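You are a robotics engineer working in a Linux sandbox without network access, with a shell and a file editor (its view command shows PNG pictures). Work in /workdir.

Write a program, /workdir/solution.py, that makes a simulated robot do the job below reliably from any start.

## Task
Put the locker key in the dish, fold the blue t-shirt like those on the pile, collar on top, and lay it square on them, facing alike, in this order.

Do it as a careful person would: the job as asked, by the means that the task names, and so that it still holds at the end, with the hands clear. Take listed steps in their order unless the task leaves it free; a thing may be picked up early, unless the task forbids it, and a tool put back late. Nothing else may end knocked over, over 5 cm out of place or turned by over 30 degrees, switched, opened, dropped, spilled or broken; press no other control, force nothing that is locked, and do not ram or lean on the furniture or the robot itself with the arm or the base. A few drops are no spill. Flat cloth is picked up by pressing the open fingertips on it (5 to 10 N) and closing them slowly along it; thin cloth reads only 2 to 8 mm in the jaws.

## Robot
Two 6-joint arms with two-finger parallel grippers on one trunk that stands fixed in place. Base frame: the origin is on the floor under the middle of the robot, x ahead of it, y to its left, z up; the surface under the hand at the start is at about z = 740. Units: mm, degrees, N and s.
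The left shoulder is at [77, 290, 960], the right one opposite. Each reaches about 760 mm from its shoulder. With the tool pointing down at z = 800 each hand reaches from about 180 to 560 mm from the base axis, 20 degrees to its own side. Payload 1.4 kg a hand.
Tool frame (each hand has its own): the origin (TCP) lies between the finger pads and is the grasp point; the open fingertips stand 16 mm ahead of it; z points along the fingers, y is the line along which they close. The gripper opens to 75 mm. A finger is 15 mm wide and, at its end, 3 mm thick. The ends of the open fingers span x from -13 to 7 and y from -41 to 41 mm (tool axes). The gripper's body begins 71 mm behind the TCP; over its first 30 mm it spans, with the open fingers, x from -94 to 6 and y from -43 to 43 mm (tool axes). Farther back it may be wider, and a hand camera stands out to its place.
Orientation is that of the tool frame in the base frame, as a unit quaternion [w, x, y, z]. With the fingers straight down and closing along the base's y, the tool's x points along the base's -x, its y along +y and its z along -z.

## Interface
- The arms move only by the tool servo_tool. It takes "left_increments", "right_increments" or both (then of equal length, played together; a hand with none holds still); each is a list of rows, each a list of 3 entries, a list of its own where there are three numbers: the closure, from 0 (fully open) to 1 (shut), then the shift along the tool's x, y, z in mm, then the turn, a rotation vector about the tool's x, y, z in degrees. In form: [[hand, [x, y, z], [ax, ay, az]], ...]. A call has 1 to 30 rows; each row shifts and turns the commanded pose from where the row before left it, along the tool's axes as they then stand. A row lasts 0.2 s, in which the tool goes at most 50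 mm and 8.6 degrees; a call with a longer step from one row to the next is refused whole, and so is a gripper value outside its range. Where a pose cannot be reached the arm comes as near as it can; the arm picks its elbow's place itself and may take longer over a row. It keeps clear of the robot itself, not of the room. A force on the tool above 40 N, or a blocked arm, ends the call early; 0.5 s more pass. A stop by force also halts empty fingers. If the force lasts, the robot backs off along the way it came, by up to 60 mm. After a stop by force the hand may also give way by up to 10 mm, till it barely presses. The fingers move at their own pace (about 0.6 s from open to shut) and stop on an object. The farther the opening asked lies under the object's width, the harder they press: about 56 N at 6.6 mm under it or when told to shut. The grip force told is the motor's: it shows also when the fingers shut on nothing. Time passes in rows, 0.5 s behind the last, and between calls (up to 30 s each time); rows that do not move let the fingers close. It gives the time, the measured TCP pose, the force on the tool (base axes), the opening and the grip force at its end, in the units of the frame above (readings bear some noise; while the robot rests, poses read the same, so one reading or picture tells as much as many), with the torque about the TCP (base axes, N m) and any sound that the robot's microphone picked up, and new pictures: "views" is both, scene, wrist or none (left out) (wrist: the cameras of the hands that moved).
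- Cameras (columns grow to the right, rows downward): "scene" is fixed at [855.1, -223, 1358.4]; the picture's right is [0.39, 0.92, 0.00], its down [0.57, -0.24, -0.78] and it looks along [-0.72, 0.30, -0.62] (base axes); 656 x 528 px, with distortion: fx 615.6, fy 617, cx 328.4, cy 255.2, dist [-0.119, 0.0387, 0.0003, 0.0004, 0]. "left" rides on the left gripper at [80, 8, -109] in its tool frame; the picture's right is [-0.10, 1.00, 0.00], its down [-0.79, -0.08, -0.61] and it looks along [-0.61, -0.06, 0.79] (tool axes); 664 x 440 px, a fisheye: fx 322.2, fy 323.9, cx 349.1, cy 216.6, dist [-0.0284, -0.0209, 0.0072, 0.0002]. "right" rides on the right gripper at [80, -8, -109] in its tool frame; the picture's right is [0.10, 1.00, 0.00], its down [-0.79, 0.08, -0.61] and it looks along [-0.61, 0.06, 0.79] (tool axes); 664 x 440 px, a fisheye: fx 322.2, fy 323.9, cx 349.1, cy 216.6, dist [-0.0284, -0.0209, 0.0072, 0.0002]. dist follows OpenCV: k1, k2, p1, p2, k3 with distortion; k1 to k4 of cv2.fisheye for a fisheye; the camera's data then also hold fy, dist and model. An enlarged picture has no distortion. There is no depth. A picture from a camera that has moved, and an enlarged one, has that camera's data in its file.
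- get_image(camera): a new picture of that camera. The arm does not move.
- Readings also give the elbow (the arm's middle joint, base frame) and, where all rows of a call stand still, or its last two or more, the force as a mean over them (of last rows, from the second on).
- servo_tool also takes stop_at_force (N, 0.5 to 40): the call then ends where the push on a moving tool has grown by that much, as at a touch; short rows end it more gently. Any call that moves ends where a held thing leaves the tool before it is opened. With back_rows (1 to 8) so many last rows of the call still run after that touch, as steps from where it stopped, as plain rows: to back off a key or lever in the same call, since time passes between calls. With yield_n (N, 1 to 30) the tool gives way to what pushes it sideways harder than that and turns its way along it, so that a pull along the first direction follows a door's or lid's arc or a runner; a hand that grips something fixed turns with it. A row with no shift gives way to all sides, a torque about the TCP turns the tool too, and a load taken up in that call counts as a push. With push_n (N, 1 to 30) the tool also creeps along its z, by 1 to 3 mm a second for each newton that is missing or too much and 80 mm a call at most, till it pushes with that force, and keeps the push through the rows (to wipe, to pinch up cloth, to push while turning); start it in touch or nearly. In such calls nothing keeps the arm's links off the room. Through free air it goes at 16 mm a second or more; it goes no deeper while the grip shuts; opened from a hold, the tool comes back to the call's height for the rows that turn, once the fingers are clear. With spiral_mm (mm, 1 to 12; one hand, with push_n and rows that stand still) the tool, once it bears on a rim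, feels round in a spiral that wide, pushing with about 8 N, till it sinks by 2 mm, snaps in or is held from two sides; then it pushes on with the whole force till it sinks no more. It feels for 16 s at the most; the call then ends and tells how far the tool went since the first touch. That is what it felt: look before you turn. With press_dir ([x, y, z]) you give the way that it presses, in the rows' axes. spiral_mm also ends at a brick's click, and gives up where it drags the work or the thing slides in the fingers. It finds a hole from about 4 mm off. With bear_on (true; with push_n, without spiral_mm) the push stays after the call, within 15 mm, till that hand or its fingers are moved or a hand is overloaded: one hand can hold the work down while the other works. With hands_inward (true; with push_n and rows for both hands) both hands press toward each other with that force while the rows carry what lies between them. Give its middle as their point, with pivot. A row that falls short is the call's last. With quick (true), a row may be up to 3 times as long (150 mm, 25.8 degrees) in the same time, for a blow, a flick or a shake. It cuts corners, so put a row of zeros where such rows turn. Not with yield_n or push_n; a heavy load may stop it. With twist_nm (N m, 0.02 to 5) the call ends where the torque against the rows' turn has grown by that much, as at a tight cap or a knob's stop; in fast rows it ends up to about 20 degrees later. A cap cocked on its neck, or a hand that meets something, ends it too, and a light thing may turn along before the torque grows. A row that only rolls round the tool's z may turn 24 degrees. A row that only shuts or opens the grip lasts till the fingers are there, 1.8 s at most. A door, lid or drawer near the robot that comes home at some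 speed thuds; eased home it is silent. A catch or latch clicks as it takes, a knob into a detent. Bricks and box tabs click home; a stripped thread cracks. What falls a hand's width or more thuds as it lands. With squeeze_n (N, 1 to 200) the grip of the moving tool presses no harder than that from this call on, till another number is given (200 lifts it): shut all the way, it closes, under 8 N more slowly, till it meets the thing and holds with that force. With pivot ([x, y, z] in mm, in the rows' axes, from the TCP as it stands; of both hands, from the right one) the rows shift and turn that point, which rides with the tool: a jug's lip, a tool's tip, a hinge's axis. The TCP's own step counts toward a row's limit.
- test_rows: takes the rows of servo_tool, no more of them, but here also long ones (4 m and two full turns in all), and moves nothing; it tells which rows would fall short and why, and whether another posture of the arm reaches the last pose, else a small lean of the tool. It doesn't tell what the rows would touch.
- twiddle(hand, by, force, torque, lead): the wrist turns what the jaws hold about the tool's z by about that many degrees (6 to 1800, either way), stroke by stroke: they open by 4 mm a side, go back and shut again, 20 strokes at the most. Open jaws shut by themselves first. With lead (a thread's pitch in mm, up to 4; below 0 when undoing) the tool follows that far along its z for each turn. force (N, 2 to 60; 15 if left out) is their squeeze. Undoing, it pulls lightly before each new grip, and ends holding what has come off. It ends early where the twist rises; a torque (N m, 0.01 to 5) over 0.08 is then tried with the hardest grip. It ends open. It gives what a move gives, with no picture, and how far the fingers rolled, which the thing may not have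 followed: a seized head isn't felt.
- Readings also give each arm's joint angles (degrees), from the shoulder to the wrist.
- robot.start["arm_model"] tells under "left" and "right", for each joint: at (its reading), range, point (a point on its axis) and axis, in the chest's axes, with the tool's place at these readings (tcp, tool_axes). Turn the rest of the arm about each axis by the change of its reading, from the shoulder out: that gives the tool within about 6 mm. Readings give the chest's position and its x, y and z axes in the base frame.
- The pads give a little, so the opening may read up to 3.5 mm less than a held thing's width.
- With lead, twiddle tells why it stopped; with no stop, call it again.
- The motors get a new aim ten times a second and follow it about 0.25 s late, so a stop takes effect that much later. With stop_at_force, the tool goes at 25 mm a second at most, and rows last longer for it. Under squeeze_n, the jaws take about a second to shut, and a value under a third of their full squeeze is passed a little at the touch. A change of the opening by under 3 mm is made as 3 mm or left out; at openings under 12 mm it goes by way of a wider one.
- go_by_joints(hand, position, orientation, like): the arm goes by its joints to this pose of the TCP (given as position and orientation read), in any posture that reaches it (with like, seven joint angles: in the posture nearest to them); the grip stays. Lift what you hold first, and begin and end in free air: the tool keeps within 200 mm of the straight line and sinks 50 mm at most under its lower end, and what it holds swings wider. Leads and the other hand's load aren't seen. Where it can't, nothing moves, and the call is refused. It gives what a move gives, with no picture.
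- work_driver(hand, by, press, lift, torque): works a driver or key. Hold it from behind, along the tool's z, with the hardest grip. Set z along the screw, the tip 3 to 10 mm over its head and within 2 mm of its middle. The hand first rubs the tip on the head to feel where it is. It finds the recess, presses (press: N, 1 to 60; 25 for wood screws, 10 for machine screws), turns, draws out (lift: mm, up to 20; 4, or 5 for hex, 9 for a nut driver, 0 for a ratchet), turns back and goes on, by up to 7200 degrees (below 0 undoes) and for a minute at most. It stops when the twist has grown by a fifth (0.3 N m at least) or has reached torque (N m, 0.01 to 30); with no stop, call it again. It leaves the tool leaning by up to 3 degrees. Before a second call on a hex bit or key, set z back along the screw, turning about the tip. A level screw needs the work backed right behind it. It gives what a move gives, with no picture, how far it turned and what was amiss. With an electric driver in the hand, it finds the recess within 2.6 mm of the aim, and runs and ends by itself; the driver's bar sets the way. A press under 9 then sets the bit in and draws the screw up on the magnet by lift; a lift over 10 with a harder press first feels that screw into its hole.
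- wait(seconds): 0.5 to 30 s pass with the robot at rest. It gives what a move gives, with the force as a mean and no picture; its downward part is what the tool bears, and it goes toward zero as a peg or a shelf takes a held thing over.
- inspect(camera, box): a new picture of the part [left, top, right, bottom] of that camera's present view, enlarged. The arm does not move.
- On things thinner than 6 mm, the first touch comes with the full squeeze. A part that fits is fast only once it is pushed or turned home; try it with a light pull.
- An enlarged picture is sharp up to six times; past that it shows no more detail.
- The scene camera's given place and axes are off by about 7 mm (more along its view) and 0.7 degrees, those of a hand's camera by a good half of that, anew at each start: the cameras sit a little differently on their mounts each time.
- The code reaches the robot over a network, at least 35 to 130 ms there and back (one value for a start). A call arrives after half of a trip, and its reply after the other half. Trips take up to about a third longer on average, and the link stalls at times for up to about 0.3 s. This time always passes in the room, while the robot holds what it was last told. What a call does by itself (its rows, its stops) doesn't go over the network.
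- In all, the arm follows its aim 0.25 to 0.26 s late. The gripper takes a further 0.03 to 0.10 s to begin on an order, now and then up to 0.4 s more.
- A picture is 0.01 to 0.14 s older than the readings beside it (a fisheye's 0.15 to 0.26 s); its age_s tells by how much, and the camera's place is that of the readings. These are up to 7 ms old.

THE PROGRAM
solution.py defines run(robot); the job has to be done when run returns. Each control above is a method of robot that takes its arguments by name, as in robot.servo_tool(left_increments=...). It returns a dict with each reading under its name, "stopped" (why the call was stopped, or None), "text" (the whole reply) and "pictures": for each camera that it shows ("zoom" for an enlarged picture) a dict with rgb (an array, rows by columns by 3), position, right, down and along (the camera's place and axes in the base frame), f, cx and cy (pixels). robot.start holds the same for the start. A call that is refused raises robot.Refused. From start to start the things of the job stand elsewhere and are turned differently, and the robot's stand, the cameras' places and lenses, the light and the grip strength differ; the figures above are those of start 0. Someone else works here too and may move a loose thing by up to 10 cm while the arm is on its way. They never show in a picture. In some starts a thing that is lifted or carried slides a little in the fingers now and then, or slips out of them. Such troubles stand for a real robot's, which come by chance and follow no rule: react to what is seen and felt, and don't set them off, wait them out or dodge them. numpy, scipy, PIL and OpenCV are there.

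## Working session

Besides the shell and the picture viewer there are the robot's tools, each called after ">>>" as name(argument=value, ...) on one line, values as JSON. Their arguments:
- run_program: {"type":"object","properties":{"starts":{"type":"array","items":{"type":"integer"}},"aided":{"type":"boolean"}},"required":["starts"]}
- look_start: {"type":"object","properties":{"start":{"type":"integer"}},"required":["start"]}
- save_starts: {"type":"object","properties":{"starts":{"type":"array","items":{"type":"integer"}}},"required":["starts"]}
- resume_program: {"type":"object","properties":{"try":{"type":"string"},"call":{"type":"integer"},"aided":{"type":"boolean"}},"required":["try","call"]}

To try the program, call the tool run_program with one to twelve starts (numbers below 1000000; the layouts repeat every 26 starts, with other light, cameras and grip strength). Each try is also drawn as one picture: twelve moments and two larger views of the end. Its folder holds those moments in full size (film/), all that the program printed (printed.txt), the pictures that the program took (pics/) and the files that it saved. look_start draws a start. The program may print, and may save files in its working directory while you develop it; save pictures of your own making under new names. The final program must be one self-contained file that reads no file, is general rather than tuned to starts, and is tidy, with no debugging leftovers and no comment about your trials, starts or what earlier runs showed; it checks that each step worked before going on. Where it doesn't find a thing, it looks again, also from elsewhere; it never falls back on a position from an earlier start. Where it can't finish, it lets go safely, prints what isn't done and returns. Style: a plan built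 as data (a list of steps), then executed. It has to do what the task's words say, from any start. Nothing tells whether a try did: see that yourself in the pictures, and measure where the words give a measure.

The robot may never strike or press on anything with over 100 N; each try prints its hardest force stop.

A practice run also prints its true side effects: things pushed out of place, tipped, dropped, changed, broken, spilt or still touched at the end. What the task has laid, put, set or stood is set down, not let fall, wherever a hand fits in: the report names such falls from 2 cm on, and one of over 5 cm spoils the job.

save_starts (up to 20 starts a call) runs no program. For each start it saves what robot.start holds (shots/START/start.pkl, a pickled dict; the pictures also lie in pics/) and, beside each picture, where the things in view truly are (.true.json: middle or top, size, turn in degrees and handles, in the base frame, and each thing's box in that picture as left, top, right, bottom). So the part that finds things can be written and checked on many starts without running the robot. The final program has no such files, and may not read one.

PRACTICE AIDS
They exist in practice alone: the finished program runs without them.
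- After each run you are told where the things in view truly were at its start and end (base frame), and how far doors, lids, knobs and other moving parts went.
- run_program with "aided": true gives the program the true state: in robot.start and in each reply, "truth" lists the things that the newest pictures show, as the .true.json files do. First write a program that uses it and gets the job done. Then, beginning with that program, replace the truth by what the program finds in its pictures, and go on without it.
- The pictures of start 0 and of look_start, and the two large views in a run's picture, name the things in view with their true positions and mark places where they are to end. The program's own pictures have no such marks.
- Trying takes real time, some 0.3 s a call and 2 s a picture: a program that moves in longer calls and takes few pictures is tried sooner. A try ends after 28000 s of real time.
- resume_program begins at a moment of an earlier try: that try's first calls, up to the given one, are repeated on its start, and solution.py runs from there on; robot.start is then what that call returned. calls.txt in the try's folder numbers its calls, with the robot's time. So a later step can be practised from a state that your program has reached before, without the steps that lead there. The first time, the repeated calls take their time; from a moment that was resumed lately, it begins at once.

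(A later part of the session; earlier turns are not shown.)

View /workdir/view/m0.png

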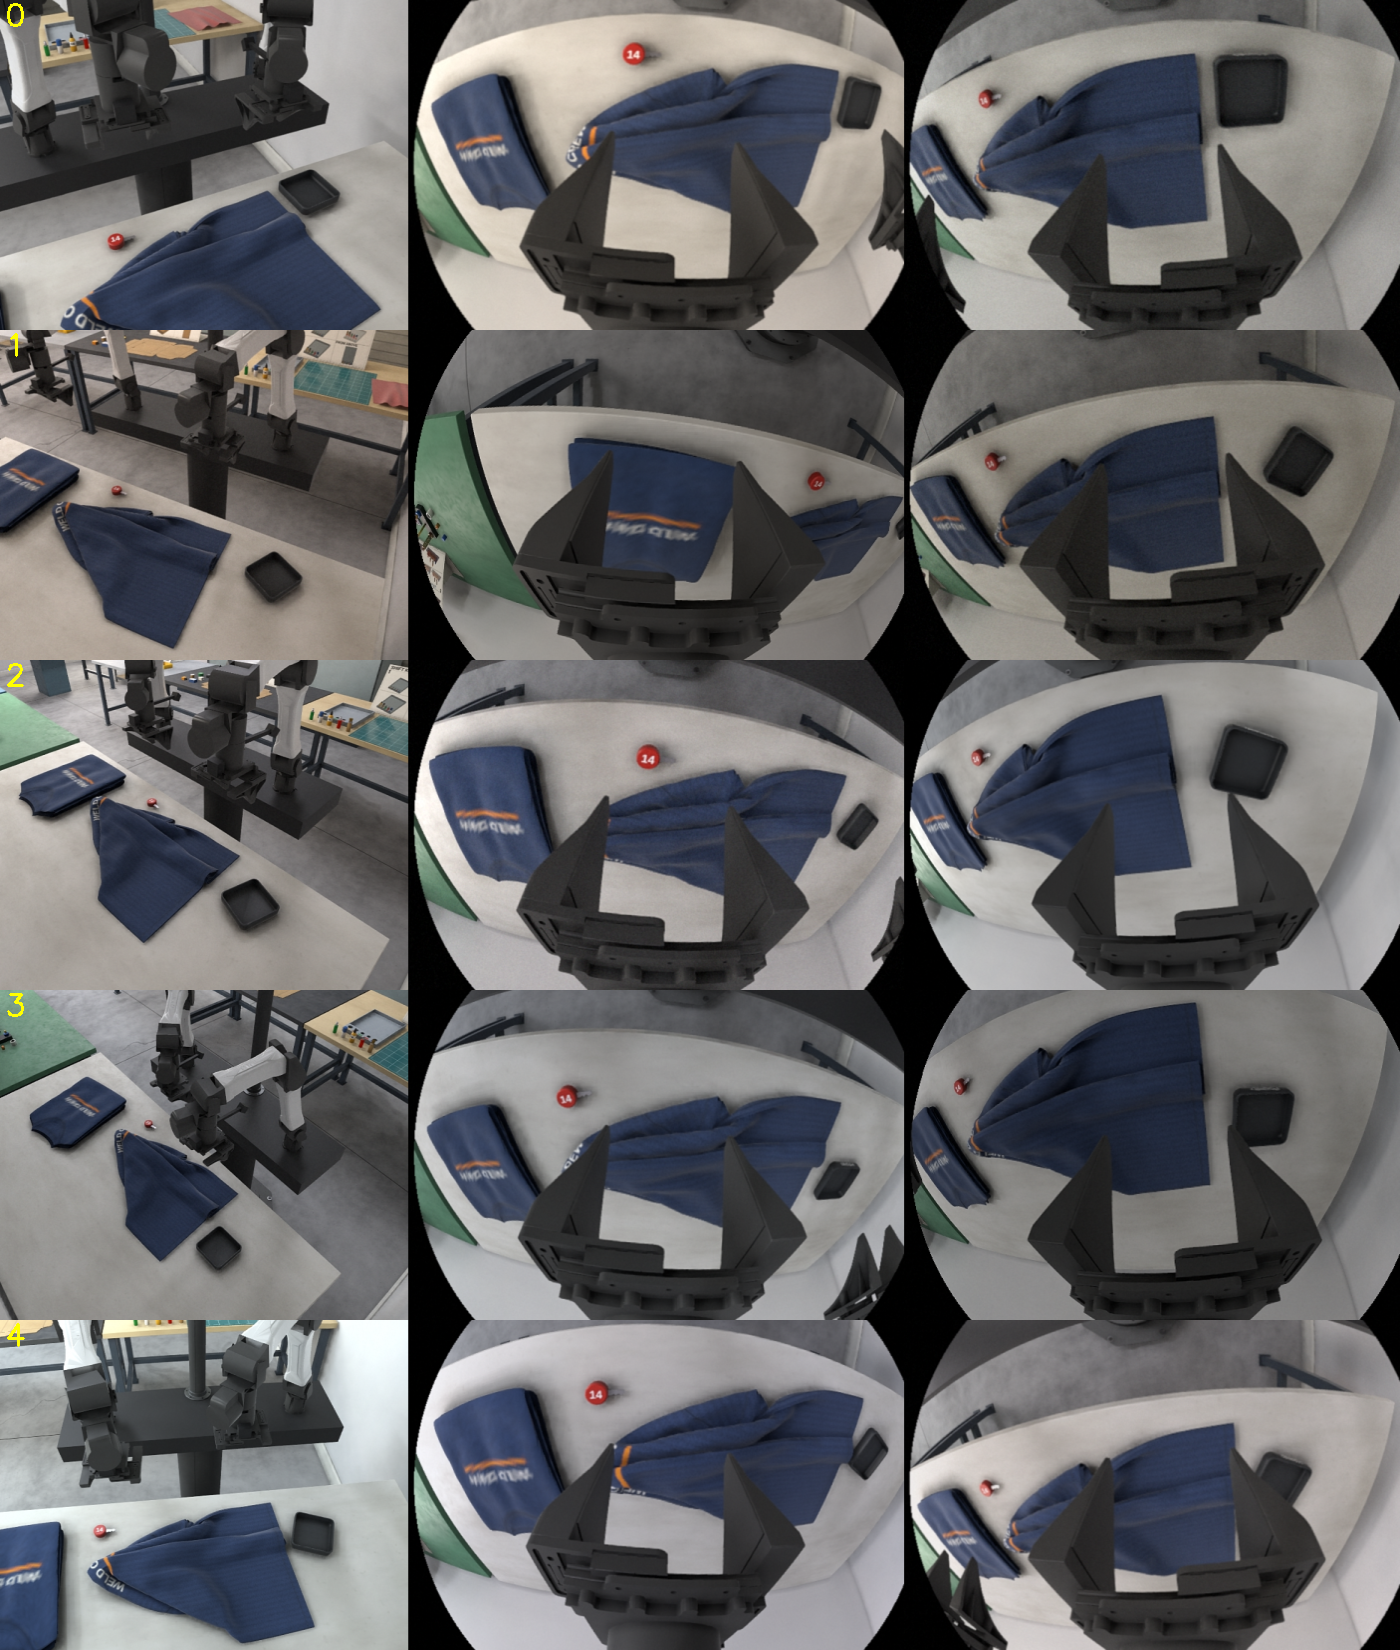

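View /workdir/view/m1.png

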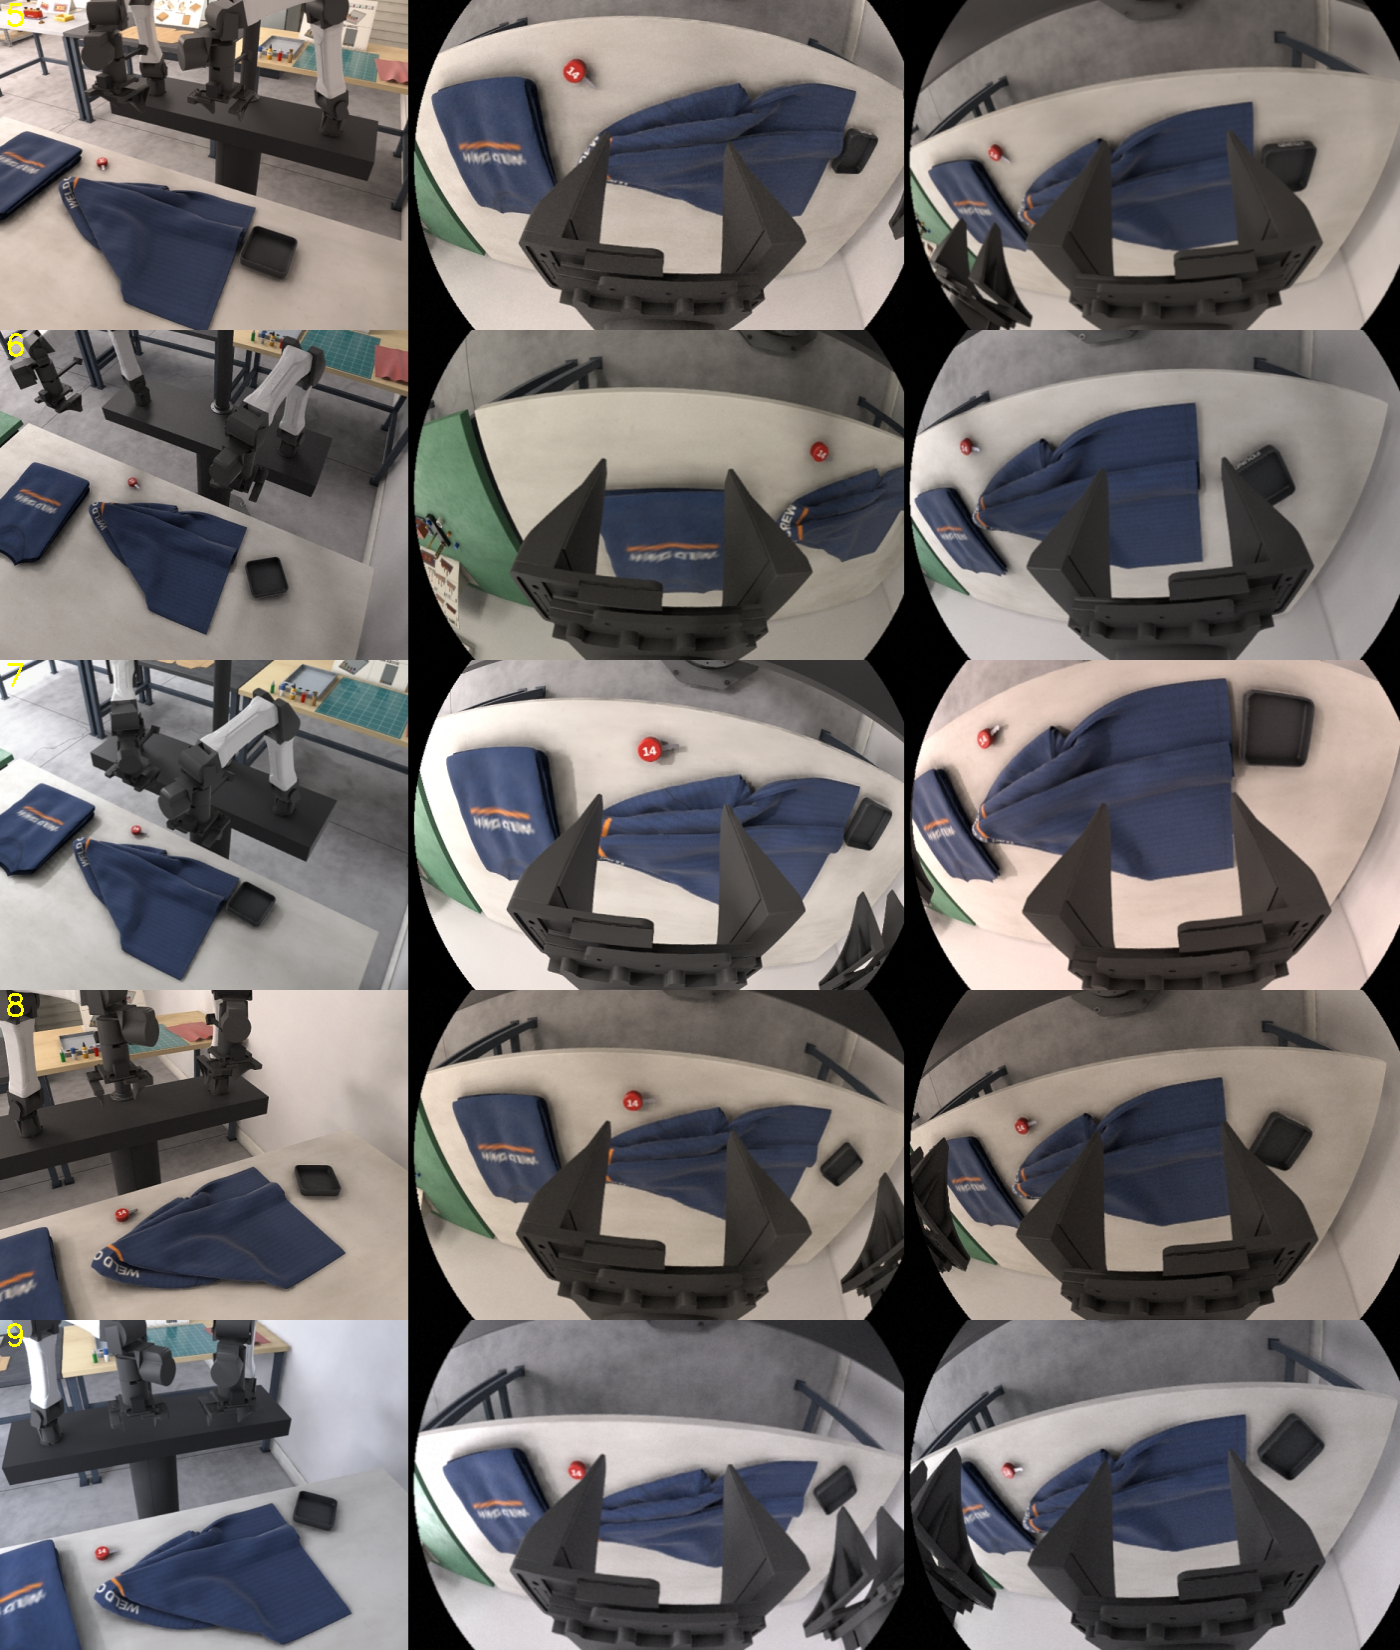

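View /workdir/runs/002_start1/pics/000_scene.png

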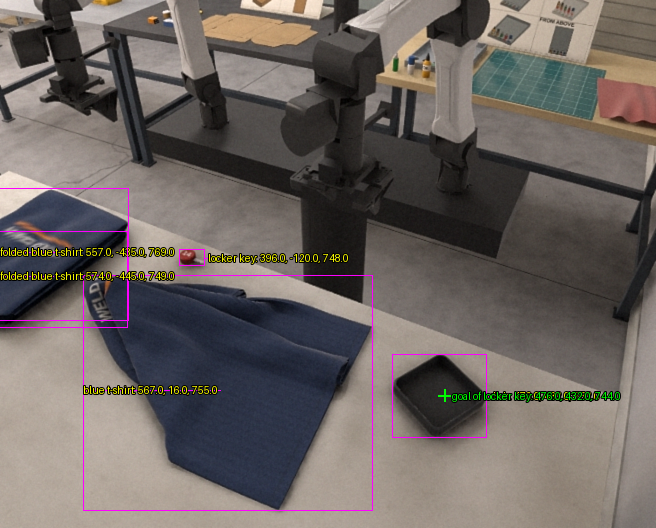

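View /workdir/view/m3.png

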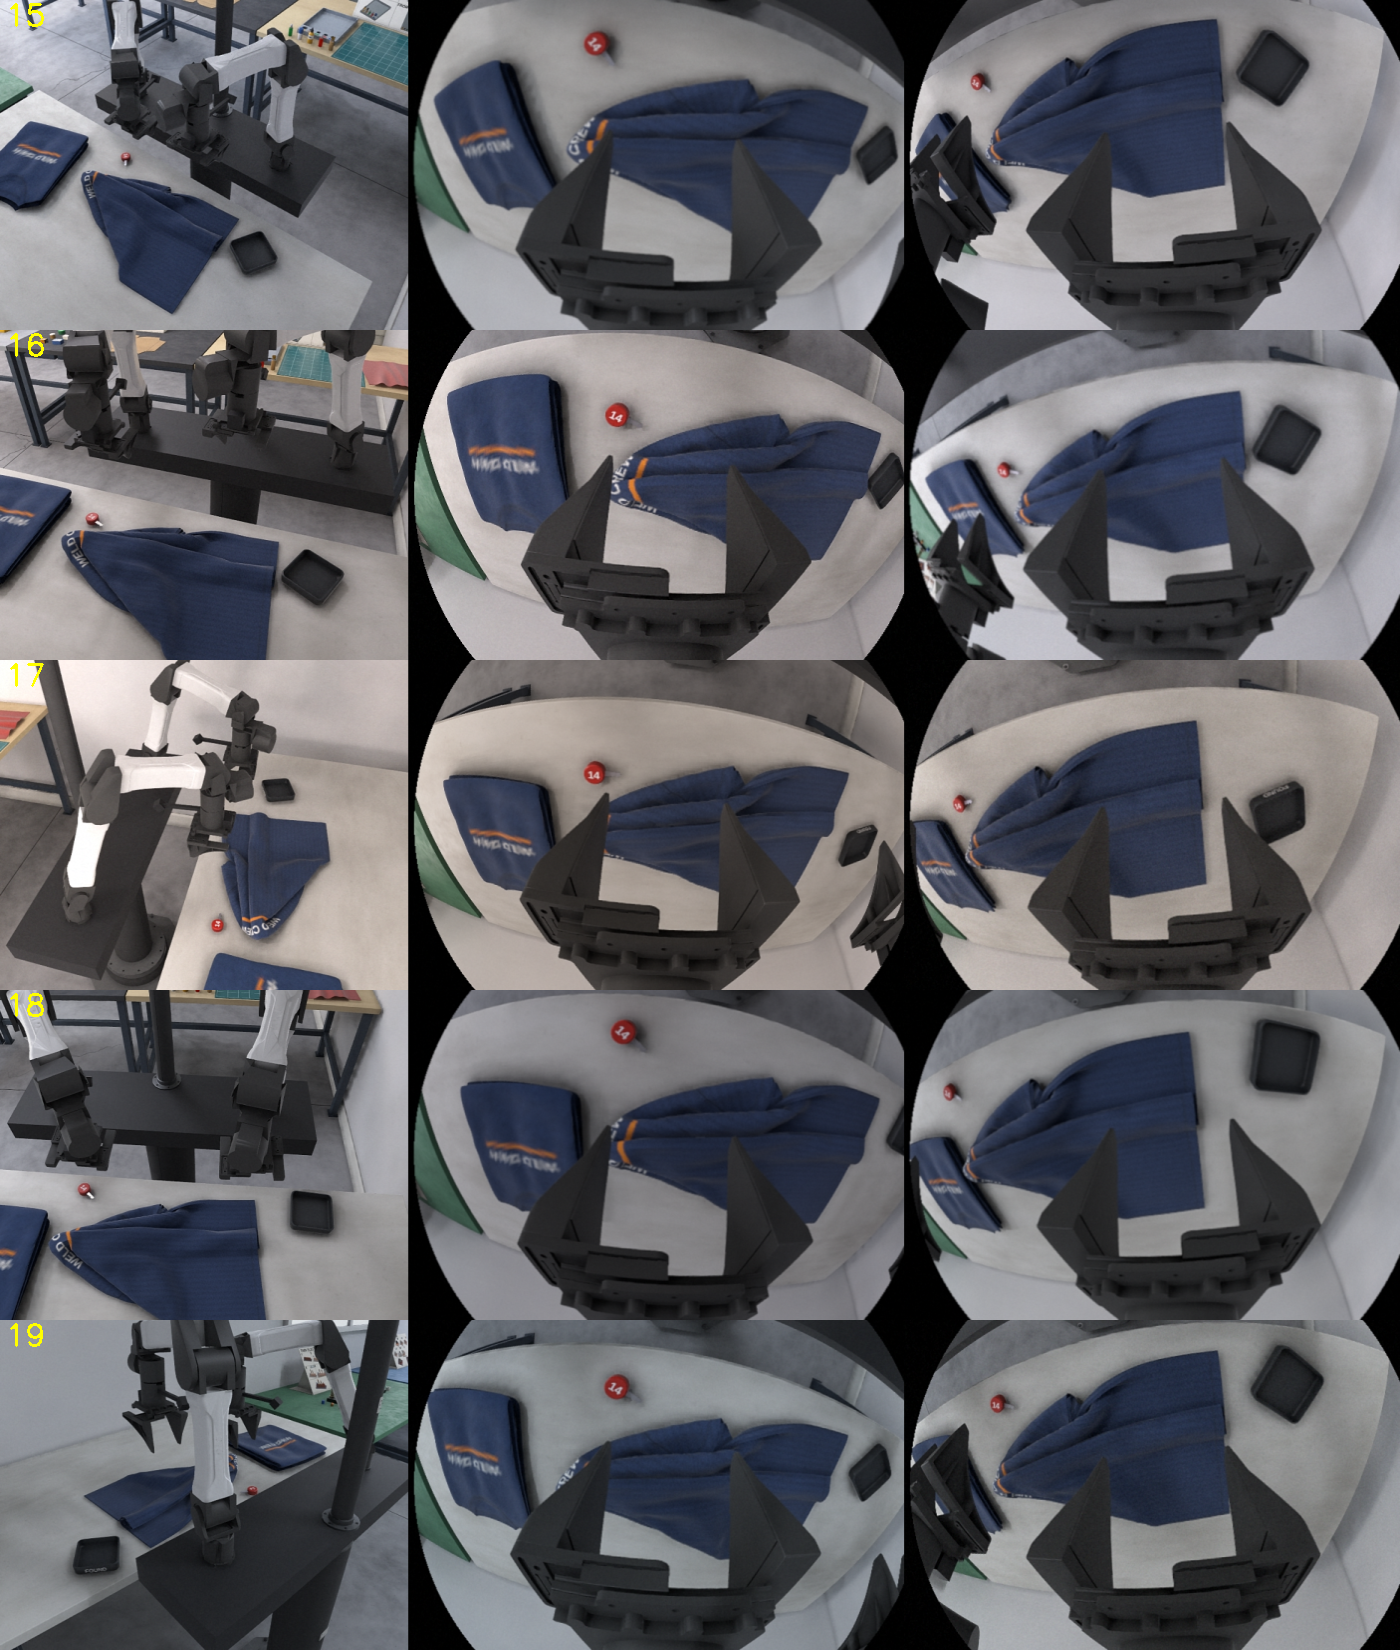

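>>> look_start(start=24)

```text
t: 0.0
left_position: [309.1, 126.2, 965.2]
left_orientation: [0.0, 0.001, 1.0, -0.006]
left_contact_force: [-0.7, 0.7, 0.4]
left_torque: [0.0, -0.03, -0.02]
left_finger_gap: 74.9
left_finger_force: 0.0
left_joint angles: [30.4, 14.8, 0.0, 91.2, 73.7, 89.4, 30.4]
left_elbow: [134.9, 256.0, 1215.1]
right_position: [366.5, -216.6, 964.8]
right_orientation: [0.002, -0.002, 1.0, 0.005]
right_contact_force: [0.1, -0.7, 0.1]
right_torque: [0.01, 0.03, -0.02]
right_finger_gap: 74.9
right_finger_force: 0.0
right_joint angles: [13.2, 19.3, 0.0, 85.4, 75.0, 89.5, 13.0]
right_elbow: [164.0, -276.0, 1209.1]
chest position: [-0.1, 0.1, 960.1]
chest axes: [[1.0, 0.0, 0.0], [0.0, 1.0, 0.0], [0.0, 0.0, 1.0]]
pictures: runs/004_start24/pics/000_scene.png, runs/004_start24/pics/000_right.png, runs/004_start24/pics/000_left.png
```

```bash
cd /workdir; which gcc g++ cc clang tcc rustc go; python3 --version; python3 -c "
import pkgutil; print(sorted(m.name for m in pkgutil.iter_modules() if not m.name.startswith('_') and 'site-packages' in str(m.module_finder) or 'dist-packages' in str(m.module_finder)))"; df -h /workdir; lscpu | grep -E "Model name|MHz|Flags" | cut -c1-300
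cat > solution.py <<'E'
import numpy as np, os, time, pickle
from scipy.spatial.transform import Rotation as Rot
def R_of(q): return Rot.from_quat([q[1],q[2],q[3],q[0]]).as_matrix()
DOWN=np.diag([-1.,1,-1])
def ori(yaw=0,tilt=0):
    return Rot.from_euler('z',yaw,degrees=True).as_matrix()@Rot.from_euler('y',-tilt,degrees=True).as_matrix()@DOWN
def rows(p0,R0,p1,R1,g,n):
    rv=Rot.from_matrix(R0.T@R1).as_rotvec()
    out=[];R=R0
    for i in range(n):
        out.append([g,list(map(float,R.T@(p1-p0)/n)),list(map(float,np.degrees(rv)/n))])
        R=R@Rot.from_rotvec(rv/n).as_matrix()
    return out
def run(robot):
    print(os.getcwd(), os.listdir('.'))
    s=robot.start
    cmd={h:(np.array(s[h+'_position']),R_of(s[h+'_orientation'])) for h in('left','right')}
    log=[]
    def go(L,Rr,views='both',g=0):
        n=1
        for h,t in(('left',L),('right',Rr)):
            p,R=cmd[h]
            n=max(n,np.linalg.norm(np.array(t[0])-p)/40,np.degrees(Rot.from_matrix(R.T@t[1]).magnitude())/7)
        n=int(np.ceil(n)); kw={}
        for h,t in(('left',L),('right',Rr)):
            kw[h+'_increments']=rows(*cmd[h],np.array(t[0],float),t[1],g,n); cmd[h]=(np.array(t[0],float),t[1])
        t0=time.time()
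        r=robot.servo_tool(views=views,**kw)
        print('real',time.time()-t0); print(r['text'])
        for h in cmd:
            print(h,'err',np.array(r[h+'_position'])-cmd[h][0],np.degrees(Rot.from_matrix(R_of(r[h+'_orientation'])@cmd[h][1].T).as_rotvec()))
        log.append(r)
    go(([350,200,1100],ori(0,10)),([350,-200,1100],ori(0,10)))
    go(([400,250,1200],ori(0,20)),([400,-250,1200],ori(0,20)))
    go(([400,350,1250],ori(0,30)),([400,-450,1250],ori(0,30)),g=1)
    go(([500,300,1100],ori(0,10)),([500,-350,1100],ori(0,10)))
    go(([350,200,1100],ori(0,10)),([350,-200,1100],ori(0,10)))
    go(([350,200,900],ori(0,0)),([350,-200,900],ori(0,0)))
    pickle.dump(log,open('log.pkl','wb'))
E
```

```text
Python 3.13.15
['OpenGL', 'PIL', 'absl', 'etils', 'fsspec', 'glfw', 'importlib_resources', 'mujoco', 'numpy', 'scipy', 'typing_extensions', 'zipp']
Filesystem      Size  Used Avail Use% Mounted on
/dev/vda        252G  1.5G   80G   2% /
which: no gcc in (/usr/local/sbin:/usr/local/bin:/usr/sbin:/usr/bin:/sbin:/bin)
which: no g++ in (/usr/local/sbin:/usr/local/bin:/usr/sbin:/usr/bin:/sbin:/bin)
which: no cc in (/usr/local/sbin:/usr/local/bin:/usr/sbin:/usr/bin:/sbin:/bin)
which: no clang in (/usr/local/sbin:/usr/local/bin:/usr/sbin:/usr/bin:/sbin:/bin)
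which: no tcc in (/usr/local/sbin:/usr/local/bin:/usr/sbin:/usr/bin:/sbin:/bin)
which: no rustc in (/usr/local/sbin:/usr/local/bin:/usr/sbin:/usr/bin:/sbin:/bin)
which: no go in (/usr/local/sbin:/usr/local/bin:/usr/sbin:/usr/bin:/sbin:/bin)
bash: lscpu: command not found
```

>>> run_program(starts=[3], aided=true)

```text
start 3: the program ran to its end; ended at 10 s after 6 calls; force stops 0; side effects: none; picture: runs/005_start3/film.png
truly, at the start (base frame, mm): locker key middle [339.0, -194.0, 748.0], turned 101.0 degrees; dish top [479.0, 390.0, 744.0], turned -88.0 degrees; blue t-shirt middle [467.0, 16.0, 755.0], its own corners (two of the hem, then the upper outer ends) [[648.0, 304.0, 742.0], [287.0, 276.0, 742.0], [372.0, 12.0, 741.0], [561.0, 31.0, 741.0]], the middle of its top edge [453.0, -71.0, 772.0], 39% lying open; dish middle [479.0, 390.0, 752.0], turned -88.0 degrees
truly, at the end (base frame, mm): locker key middle [339.0, -194.0, 748.0], turned 101.0 degrees; dish top [479.0, 390.0, 744.0], turned -88.0 degrees; blue t-shirt middle [467.0, 16.0, 755.0], its own corners (two of the hem, then the upper outer ends) [[648.0, 304.0, 742.0], [287.0, 276.0, 742.0], [372.0, 12.0, 741.0], [561.0, 31.0, 741.0]], the middle of its top edge [453.0, -71.0, 772.0], 39% lying open; dish middle [479.0, 390.0, 752.0], turned -88.0 degrees
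finger_gap: 74.7
right_finger_force: 0.0
right_joint angles: [6.2, 27.6, 0.0, 81.4, 74.2, 89.5, 5.8]
right_elbow: [201.9, -285.1, 1193.9]
left joints allow a turn about the tool's z of: [120.0, -110.0]
right joints allow a turn about the tool's z of: [110.0, -130.0]
chest position: [0.2, 0.1, 960.1]
chest axes: [[1.0, 0.0, 0.0], [0.0, 1.0, 0.0], [0.0, 0.0, 1.0]]
left err [ -75.7  -31.1 -170.5] [ 0.04006469 14.24211663 -0.45794155]
right err [-106.2   92.  -166.5] [ 0.19871219 13.32216631  0.36310465]
real 3.018609046936035
t: 8.1
left_position: [287.8, 166.7, 961.4]
left_orientation: [-0.031, 0.002, 1.0, 0.002]
left_contact_force: [4.1, -1.1, 0.2]
left_torque: [0.01, -0.03, -0.07]
left_finger_gap: 75.0
left_finger_force: 0.1
left_joint angles: [25.4, 9.9, 0.0, 98.8, 74.7, 88.6, 25.2]
left_elbow: [119.1, 272.0, 1220.0]
right_position: [254.6, -104.9, 963.6]
right_orientation: [-0.023, -0.002, 1.0, -0.002]
right_contact_force: [4.7, 2.3, 1.1]
right_torque: [-0.01, -0.05, 0.07]
right_finger_gap: 74.7
right_finger_force: 0.0
right_joint angles: [38.5, 10.0, 0.0, 97.9, 74.2, 88.6, 38.3]
right_elbow: [112.0, -259.0, 1220.1]
left joints allow a turn about the tool's z of: [150.0, -90.0]
right joints allow a turn about the tool's z of: [80.0, -170.0]
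chest position: [0.2, 0.1, 960.1]
chest axes: [[1.0, 0.0, 0.0], [0.0, 1.0, 0.0], [0.0, 0.0, 1.0]]
left err [ -62.2  -33.3 -138.6] [ 0.24874512 13.55116488 -0.20872194]
right err [ -95.4   95.1 -136.4] [-0.248723   12.63510753  0.20870338]
real 2.8251357078552246
t: 9.7
left_position: [237.4, 167.0, 770.7]
left_orientation: [-0.112, 0.003, 0.994, 0.0]
left_contact_force: [0.7, 0.1, 1.4]
left_torque: [0.07, 0.05, -0.03]
left_finger_gap: 75.0
left_finger_force: 0.0
left_joint angles: [27.4, 28.6, 0.0, 126.2, 36.7, 84.2, 26.4]
left_elbow: [190.1, 233.1, 1192.0]
right_position: [211.5, -106.1, 773.9]
right_orientation: [-0.105, -0.002, 0.994, 0.002]
right_contact_force: [0.7, -1.0, 0.8]
right_torque: [-0.07, -0.01, 0.0]
right_finger_gap: 74.7
right_finger_force: 0.0
right_joint angles: [40.2, 28.9, 0.0, 124.1, 36.3, 82.1, 39.3]
right_elbow: [173.0, -205.0, 1191.0]
left joints allow a turn about the tool's z of: [100.0, -90.0]
right joints allow a turn about the tool's z of: [60.0, -50.0]
chest position: [0.2, 0.1, 960.1]
chest axes: [[1.0, 0.0, 0.0], [0.0, 1.0, 0.0], [0.0, 0.0, 1.0]]
left err [-112.6  -33.  -129.3] [ 0.         12.85745688 -0.34439617]
right err [-138.5   93.9 -126.1] [ 0.22971401 12.05998538  0.22971401]
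```

```bash
cd /workdir; ls -R runs/005_start3 | head -60; cat runs/005_start3/calls.txt; head -90 runs/005_start3/printed.txt; python3 -c "import mujoco; print(mujoco.__version__)"
```

```text
runs/005_start3:
calls.txt
film
film.png
log.pkl
pics
printed.txt
solution.py

runs/005_start3/film:
00_0s.png
01_1s.png
02_1s.png
03_2s.png
04_4s.png
05_4s.png
06_6s.png
07_6s.png
08_8s.png
09_10s.png
10_10s.png
11_10s.png

runs/005_start3/pics:
000_left.json
000_left.png
000_right.json
000_right.png
000_scene.json
000_scene.png
001_left.json
001_left.png
001_right.json
001_right.png
001_scene.json
001_scene.png
002_left.json
002_left.png
002_right.json
002_right.png
002_scene.json
002_scene.png
003_left.json
003_left.png
003_right.json
003_right.png
003_scene.json
003_scene.png
004_left.json
004_left.png
004_right.json
004_right.png
004_scene.json
004_scene.png
005_left.json
005_left.png
005_right.json
005_right.png
005_scene.json
005_scene.png
1 1.4 s servo_tool
2 2.3 s servo_tool
3 4.2 s servo_tool
4 6.2 s servo_tool
5 8.1 s servo_tool
6 9.7 s servo_tool
/workdir/runs/005_start3 ['.link', 'solution.py', 'printed.txt', 'pics']
real 3.0422492027282715
t: 1.4
left_position: [353.7, 213.9, 1040.1]
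left_orientation: [0.042, 0.004, 0.999, -0.002]
left_contact_force: [-0.5, 1.5, -1.8]
left_torque: [-0.02, -0.03, -0.05]
left_finger_gap: 75.0
left_finger_force: 0.0
left_joint angles: [14.8, 14.4, 0.0, 73.9, 87.0, 91.0, 14.4]
left_elbow: [143.1, 277.9, 1216.0]
left hand out of reach, approached as far as the arm can: row 4 (row 4: joint 4 at its end (1 is at the shoulder); short by 19.0 mm and 1.0 degrees)
right_position: [321.6, -151.8, 1046.2]
right_orientation: [0.053, 0.003, 0.999, 0.001]
right_contact_force: [-4.1, -0.6, -3.4]
right_torque: [0.07, -0.04, -0.03]
right_finger_gap: 75.0
right_finger_force: 0.1
right_joint angles: [27.2, 11.9, 0.0, 75.3, 87.3, 92.7, 27.3]
right_elbow: [126.0, -266.3, 1218.2]
left joints allow a turn about the tool's z of: [140.0, -100.0]
right joints allow a turn about the tool's z of: [0.0, 0.0]
chest position: [0.2, 0.1, 960.1]
chest axes: [[1.0, 0.0, 0.0], [0.0, 1.0, 0.0], [0.0, 0.0, 1.0]]
left err [  3.7  13.9 -59.9] [-0.18844694  5.18513773 -0.47681216]
right err [-28.4  48.2 -53.8] [ 0.14408682  3.92624902 -0.33240855]
real 2.4605162143707275
t: 2.3
left_position: [355.1, 215.5, 1042.8]
left_orientation: [0.047, 0.001, 0.999, -0.003]
left_contact_force: [1.0, -1.4, -1.5]
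left_torque: [-0.05, -0.04, 0.0]
left_finger_gap: 75.0
left_finger_force: 0.0
left_joint angles: [14.5, 14.2, 0.0, 73.3, 87.1, 91.1, 14.4]
left_elbow: [142.0, 279.0, 1216.0]
left hand out of reach, approached as far as the arm can: row 1 (row 1: joint 4 at its end (1 is at the shoulder); short by 27.0 mm and 2.0 degrees)
right_position: [321.7, -151.8, 1046.3]
right_orientation: [0.053, 0.003, 0.999, 0.001]
right_contact_force: [-1.5, -0.1, -1.5]
right_torque: [0.04, -0.05, -0.04]
right_finger_gap: 75.0
right_finger_force: 0.1
right_joint angles: [27.2, 11.9, 0.0, 75.3, 87.3, 92.7, 27.3]
right_elbow: [126.0, -266.3, 1218.2]
right hand out of reach, approached as far as the arm can: row 1 (row 1: joint 4 at its end (1 is at the shoulder); short by 32.0 mm and 2.0 degrees)
left joints allow a turn about the tool's z of: [140.0, -100.0]
right joints allow a turn about the tool's z of: [90.0, -150.0]
chest position: [0.2, 0.1, 960.1]
chest axes: [[1.0, 0.0, 0.0], [0.0, 1.0, 0.0], [0.0, 0.0, 1.0]]
left err [ -44.9  -34.5 -157.2] [-0.31948401 14.61272912 -0.17299629]
right err [ -78.3   98.2 -153.7] [ 0.17290138 13.92621563 -0.31930873]
real 3.3363606929779053
t: 4.2
left_position: [368.8, 315.6, 1090.1]
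left_orientation: [0.133, -0.001, 0.991, 0.004]
left_contact_force: [4.1, -1.2, 2.7]
left_torque: [0.02, 0.08, -0.01]
left_finger_gap: 0.0
left_finger_force: 42.9
left_joint angles: [-2.7, 9.2, 0.0, 67.9, 87.5, 89.8, -2.5]
left_elbow: [122.1, 303.0, 1220.9]
right_position: [333.9, -356.8, 1098.1]
right_orientation: [0.147, 0.001, 0.989, -0.003]
right_contact_force: [-2.3, 1.4, -3.3]
right_torque: [-0.05, -0.02, -0.09]
right_finger_gap: 0.0
right_finger_force: 41.9
right_joint angles: [-11.8, 1.9, 0.0, 74.3, 87.2, 86.9, -11.2]
right_elbow: [87.9, -305.9, 1224.0]
left joints allow a turn about the tool's z of: [120.0, -120.0]
right joints allow a turn about the tool's z of: [140.0, -110.0]
chest position: [0.2, 0.1, 960.1]
chest axes: [[1.0, 0.0, 0.0], [0.0, 1.0, 0.0], [0.0, 0.0, 1.0]]
left err [ -31.2  -34.4 -159.9] [ 0.41427166 14.71217685  0.22997722]
right err [ -66.1   93.2 -151.9] [-0.30310109 13.09143283 -0.20012372]
real 3.0364291667938232
t: 6.2
left_position: [424.3, 268.9, 929.5]
left_orientation: [-0.037, 0.004, 0.999, 0.0]
left_contact_force: [-3.9, 1.2, -0.7]
left_torque: [-0.01, 0.07, -0.06]
left_finger_gap: 75.0
left_finger_force: 0.1
left_joint angles: [4.3, 35.8, 0.0, 69.8, 78.5, 89.7, 3.8]
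left_elbow: [234.2, 287.0, 1173.9]
right_position: [393.8, -258.0, 933.5]
right_orientation: [-0.029, -0.003, 1.0, 0.002]
right_contact_force: [-6.7, -2.6, -2.2]
right_torque: [0.05, -0.03, 0.02]
3.10.0
```

View /workdir/runs/005_start3/film.png

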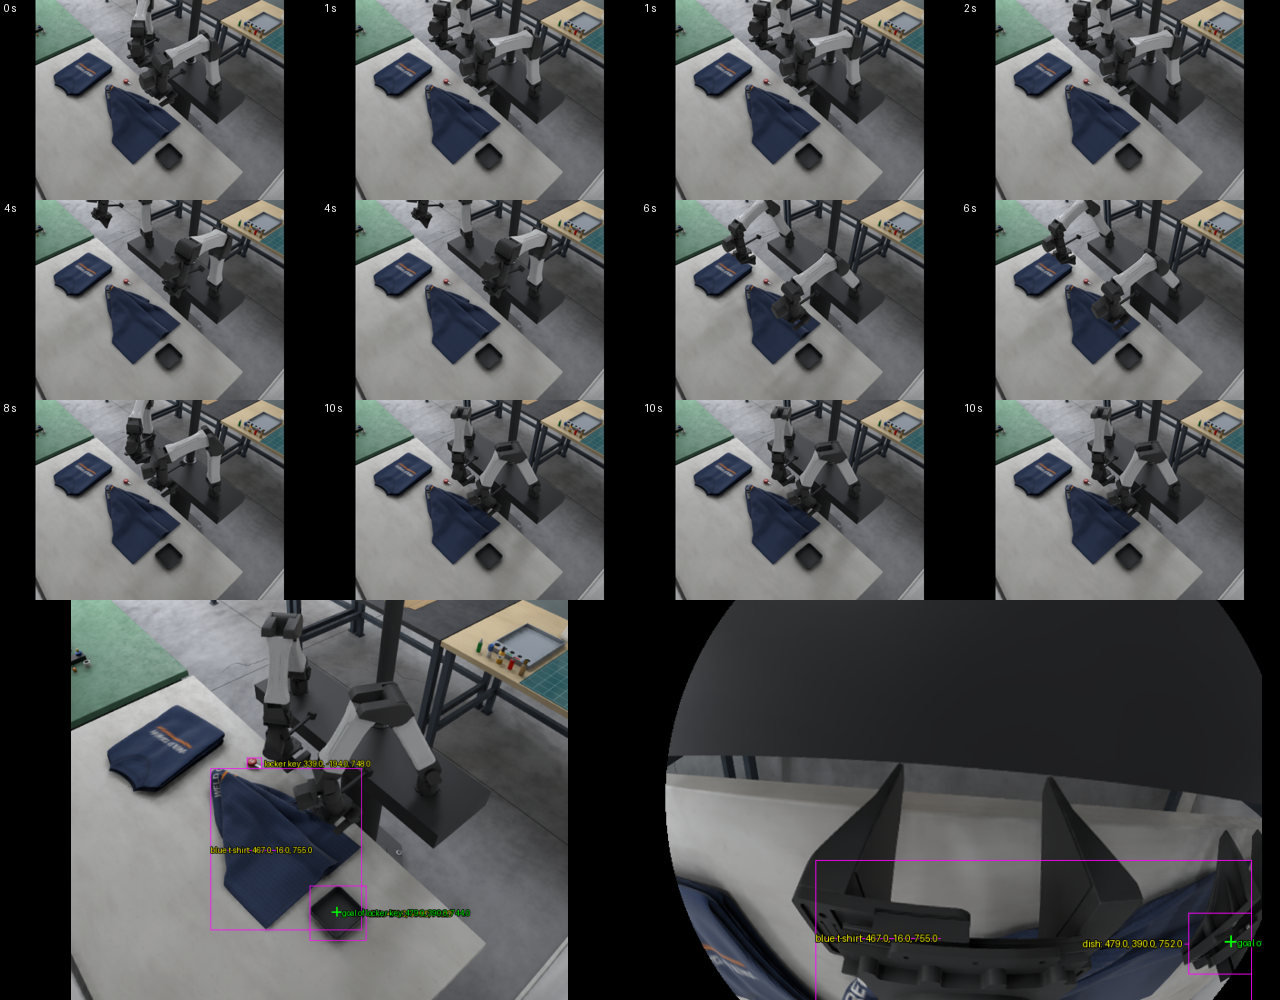

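```bash
cd /workdir; cat > dev/kin.py <<'E'
import numpy as np, pickle
from scipy.spatial.transform import Rotation as Rot
d=pickle.load(open('/workdir/shots/0/start.pkl','rb'))
def rot(a,deg): return Rot.from_rotvec(np.array(a)*np.radians(deg)).as_matrix()
def fk(m,q):
    R=np.eye(3);t=np.zeros(3);pts=[]
    for i in range(7):
        a=np.array(m['axis'][i]);p=np.array(m['point'][i])
        pts.append((R@p+t,R@a))
        if not a.any(): continue
        Ri=rot(a/np.linalg.norm(a),q[i]-m['at'][i])
        t=t+R@(p-Ri@p);R=R@Ri
    return R@np.array(m['tcp'])+t+[0,0,960], R@np.array(m['tool_axes']).T,pts
if __name__=='__main__':
    np.set_printoptions(precision=3,suppress=True)
    for s in (0,1,5):
      d=pickle.load(open(f'/workdir/shots/{s}/start.pkl','rb'))
      for h in('left','right'):
        m=d['arm_model'][h]
        p,R,pts=fk(m,[0,0,0,90,90,90,0]);print(h,p,R.ravel())
        if s==0:
            for a in pts:print('   ',a)
    log=pickle.load(open('/workdir/runs/005_start3/log.pkl','rb'))
    d=pickle.load(open(f'/workdir/shots/3/start.pkl','rb'))
    for r in log:
        for h in('left','right'):
            p,R,_=fk(d['arm_model'][h],r[h+'_joint angles']);q=r[h+'_orientation']
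            print(p-r[h+'_position'],np.degrees((Rot.from_matrix(R)*Rot.from_quat([*q[1:],q[0]]).inv()).as_rotvec()))
    print(log[0].keys()); print(log[0]['truth'])
E
python3 dev/kin.py
```

```text
left [ 281.005  299.972 1043.72 ] [-1.  0. -0.  0.  1. -0.  0. -0. -1.]
    (array([ 60. , 300. , -40.9]), array([ 0.,  0., -1.]))
    (array([ 80.019, 299.945,  -0.   ]), array([0., 1., 0.]))
    (array([ 80.019, 299.945,  -0.   ]), array([0., 0., 0.]))
    (array([ 79.966, 299.999, 263.982]), array([ 0.,  1., -0.]))
    (array([325.033, 299.938, 324.021]), array([0., 1., 0.]))
    (array([364.473, 299.953, 250.   ]), array([ 1., -0., -0.]))
    (array([324.93 , 299.983, 214.719]), array([0., 0., 1.]))
right [ 280.997 -299.99  1043.717] [-1. -0.  0. -0.  1. -0. -0. -0. -1.]
    (array([  60. , -300. ,  -40.9]), array([0., 0., 1.]))
    (array([  80.008, -300.007,    0.   ]), array([-0.,  1.,  0.]))
    (array([  80.008, -300.007,    0.   ]), array([0., 0., 0.]))
    (array([  80.041, -299.94 ,  263.975]), array([-0.,  1., -0.]))
    (array([ 325.022, -299.954,  324.041]), array([-0.,  1., -0.]))
    (array([ 364.515, -299.987,  250.038]), array([-1., -0., -0.]))
    (array([ 324.988, -300.017,  214.701]), array([ 0., -0., -1.]))
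left [ 281.023  299.971 1043.692] [-1.  0.  0.  0.  1.  0. -0.  0. -1.]
right [ 280.937 -299.947 1043.715] [-1.  0. -0.  0.  1.  0.  0.  0. -1.]
left [ 281.017  299.949 1043.671] [-1. -0. -0. -0.  1. -0. -0. -0. -1.]
right [ 280.985 -300.009 1043.734] [-1. -0.  0. -0.  1.  0. -0.  0. -1.]
[ 0.058  0.156 -0.227] [0.009 0.007 0.108]
[-0.066  0.107  0.298] [-0.002 -0.048  0.117]
[0.258 0.097 0.415] [ 0.059 -0.124  0.077]
[-0.166  0.107  0.198] [-0.002 -0.048  0.117]
[-0.184  0.285  0.407] [ 0.035 -0.114  0.069]
[-0.016  0.08  -0.377] [ 0.058  0.034 -0.02 ]
[-0.054 -0.095  0.053] [-0.007 -0.139 -0.023]
[-0.059  0.224 -0.053] [-0.064 -0.085  0.047]
[-0.259  0.004  0.027] [-0.038  0.113  0.079]
[ 0.416  0.093 -0.014] [ 0.02  -0.118 -0.052]
[ 0.381 -0.027  0.149] [ 0.037 -0.003 -0.068]
[-0.282 -0.002 -0.192] [-0.104  0.121  0.04 ]
dict_keys(['stopped', 'text', 't', 'left_position', 'left_orientation', 'left_contact_force', 'left_torque', 'left_finger_gap', 'left_finger_force', 'left_joint angles', 'left_elbow', 'left hand out of reach, approached as far as the arm can', 'right_position', 'right_orientation', 'right_contact_force', 'right_torque', 'right_finger_gap', 'right_finger_force', 'right_joint angles', 'right_elbow', "left joints allow a turn about the tool's z of", "right joints allow a turn about the tool's z of", 'chest position', 'chest axes', 'truth', 'pictures'])
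[{'name': 'locker key', 'centre': [339.0, -194.0, 748.0], 'size': [58.0, 34.0, 17.0], 'yaw': 101.0, 'tilt': 0, 'foot_top_z': [740.0, 757.0]}, {'name': 'dish', 'top': [479.0, 390.0, 744.0], 'size': [94.0, 94.0], 'yaw': -88.0}, {'name': 'blue t-shirt', 'centre': [467.0, 16.0, 755.0], 'corners': [[648.0, 304.0, 742.0], [287.0, 276.0, 742.0], [454.0, -215.0, 773.0], [496.0, -210.0, 783.0]], 'top_z': 803.0, 'own_corners': [[648.0, 304.0, 742.0], [287.0, 276.0, 742.0], [372.0, 12.0, 741.0], [561.0, 31.0, 741.0]], 'lies_open': 0.39, 'neck': [453.0, -71.0, 772.0]}, {'name': 'dish', 'centre': [479.0, 390.0, 752.0], 'size': [110.0, 110.0, 25.0], 'yaw': -88.0, 'tilt': 0, 'foot_top_z': [740.0, 765.0]}]
```

```bash
cd /workdir; cat > dev/ortho0.py <<'E'
import numpy as np,pickle,cv2,sys
from PIL import Image
def project(c,P):
    d=P-c['position'];x=d@c['right'];y=d@c['down'];z=d@c['along']
    k=c.get('dist')
    if c.get('model')=='fisheye':
        r=np.hypot(x,y)+1e-9;th=np.arctan2(r,z);t2=th*th
        s=th*(1+t2*(k[0]+t2*(k[1]+t2*(k[2]+t2*k[3]))))/r
        ok=th<1.1
        return c['f']*x*s+c['cx'],c['fy']*y*s+c['cy'],ok
    x=x/z;y=y/z;r2=x*x+y*y
    s=1+r2*(k[0]+r2*(k[1]+r2*k[4]))
    return c['f']*(x*s+2*k[2]*x*y+k[3]*(r2+2*x*x))+c['cx'],c['fy']*(y*s+k[2]*(r2+2*y*y)+2*k[3]*x*y)+c['cy'],(z>0)&(r2<1)
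def ortho(c,z=740,res=2.5):
    xs=np.arange(1300,50,-res);ys=np.arange(1000,-1000,-res)
    X,Y=np.meshgrid(xs,ys,indexing='ij')
    u,v,ok=project(c,np.dstack([X,Y,np.full_like(X,z)]))
    u[~ok]=-9
    im=cv2.remap(c['rgb'],u.astype('f4'),v.astype('f4'),cv2.INTER_LINEAR)
    for x in range(100,1300,100):
        r=int((1300-x)/res);im[r,::4]=(255,255,0);cv2.putText(im,str(x),(0,r),0,.35,(255,255,0))
    for y in range(-900,1000,100):
        r=int((1000-y)/res);im[::4,r]=(255,255,0);cv2.putText(im,str(y),(r-12,10),0,.35,(255,255,0))
    return im
ims=[]
for s,c in((3,'scene'),(24,'scene'),(14,'scene'),(19,'scene'),(3,'right'),(3,'left')):
    d=pickle.load(open(f'shots/{s}/start.pkl','rb'));ims.append(ortho(d['pictures'][c]))
Image.fromarray(np.vstack([np.hstack(ims[i:i+2]) for i in(0,2,4)])).save('view/o.png')
E
python3 dev/ortho0.py
```

```text
(no output)
```

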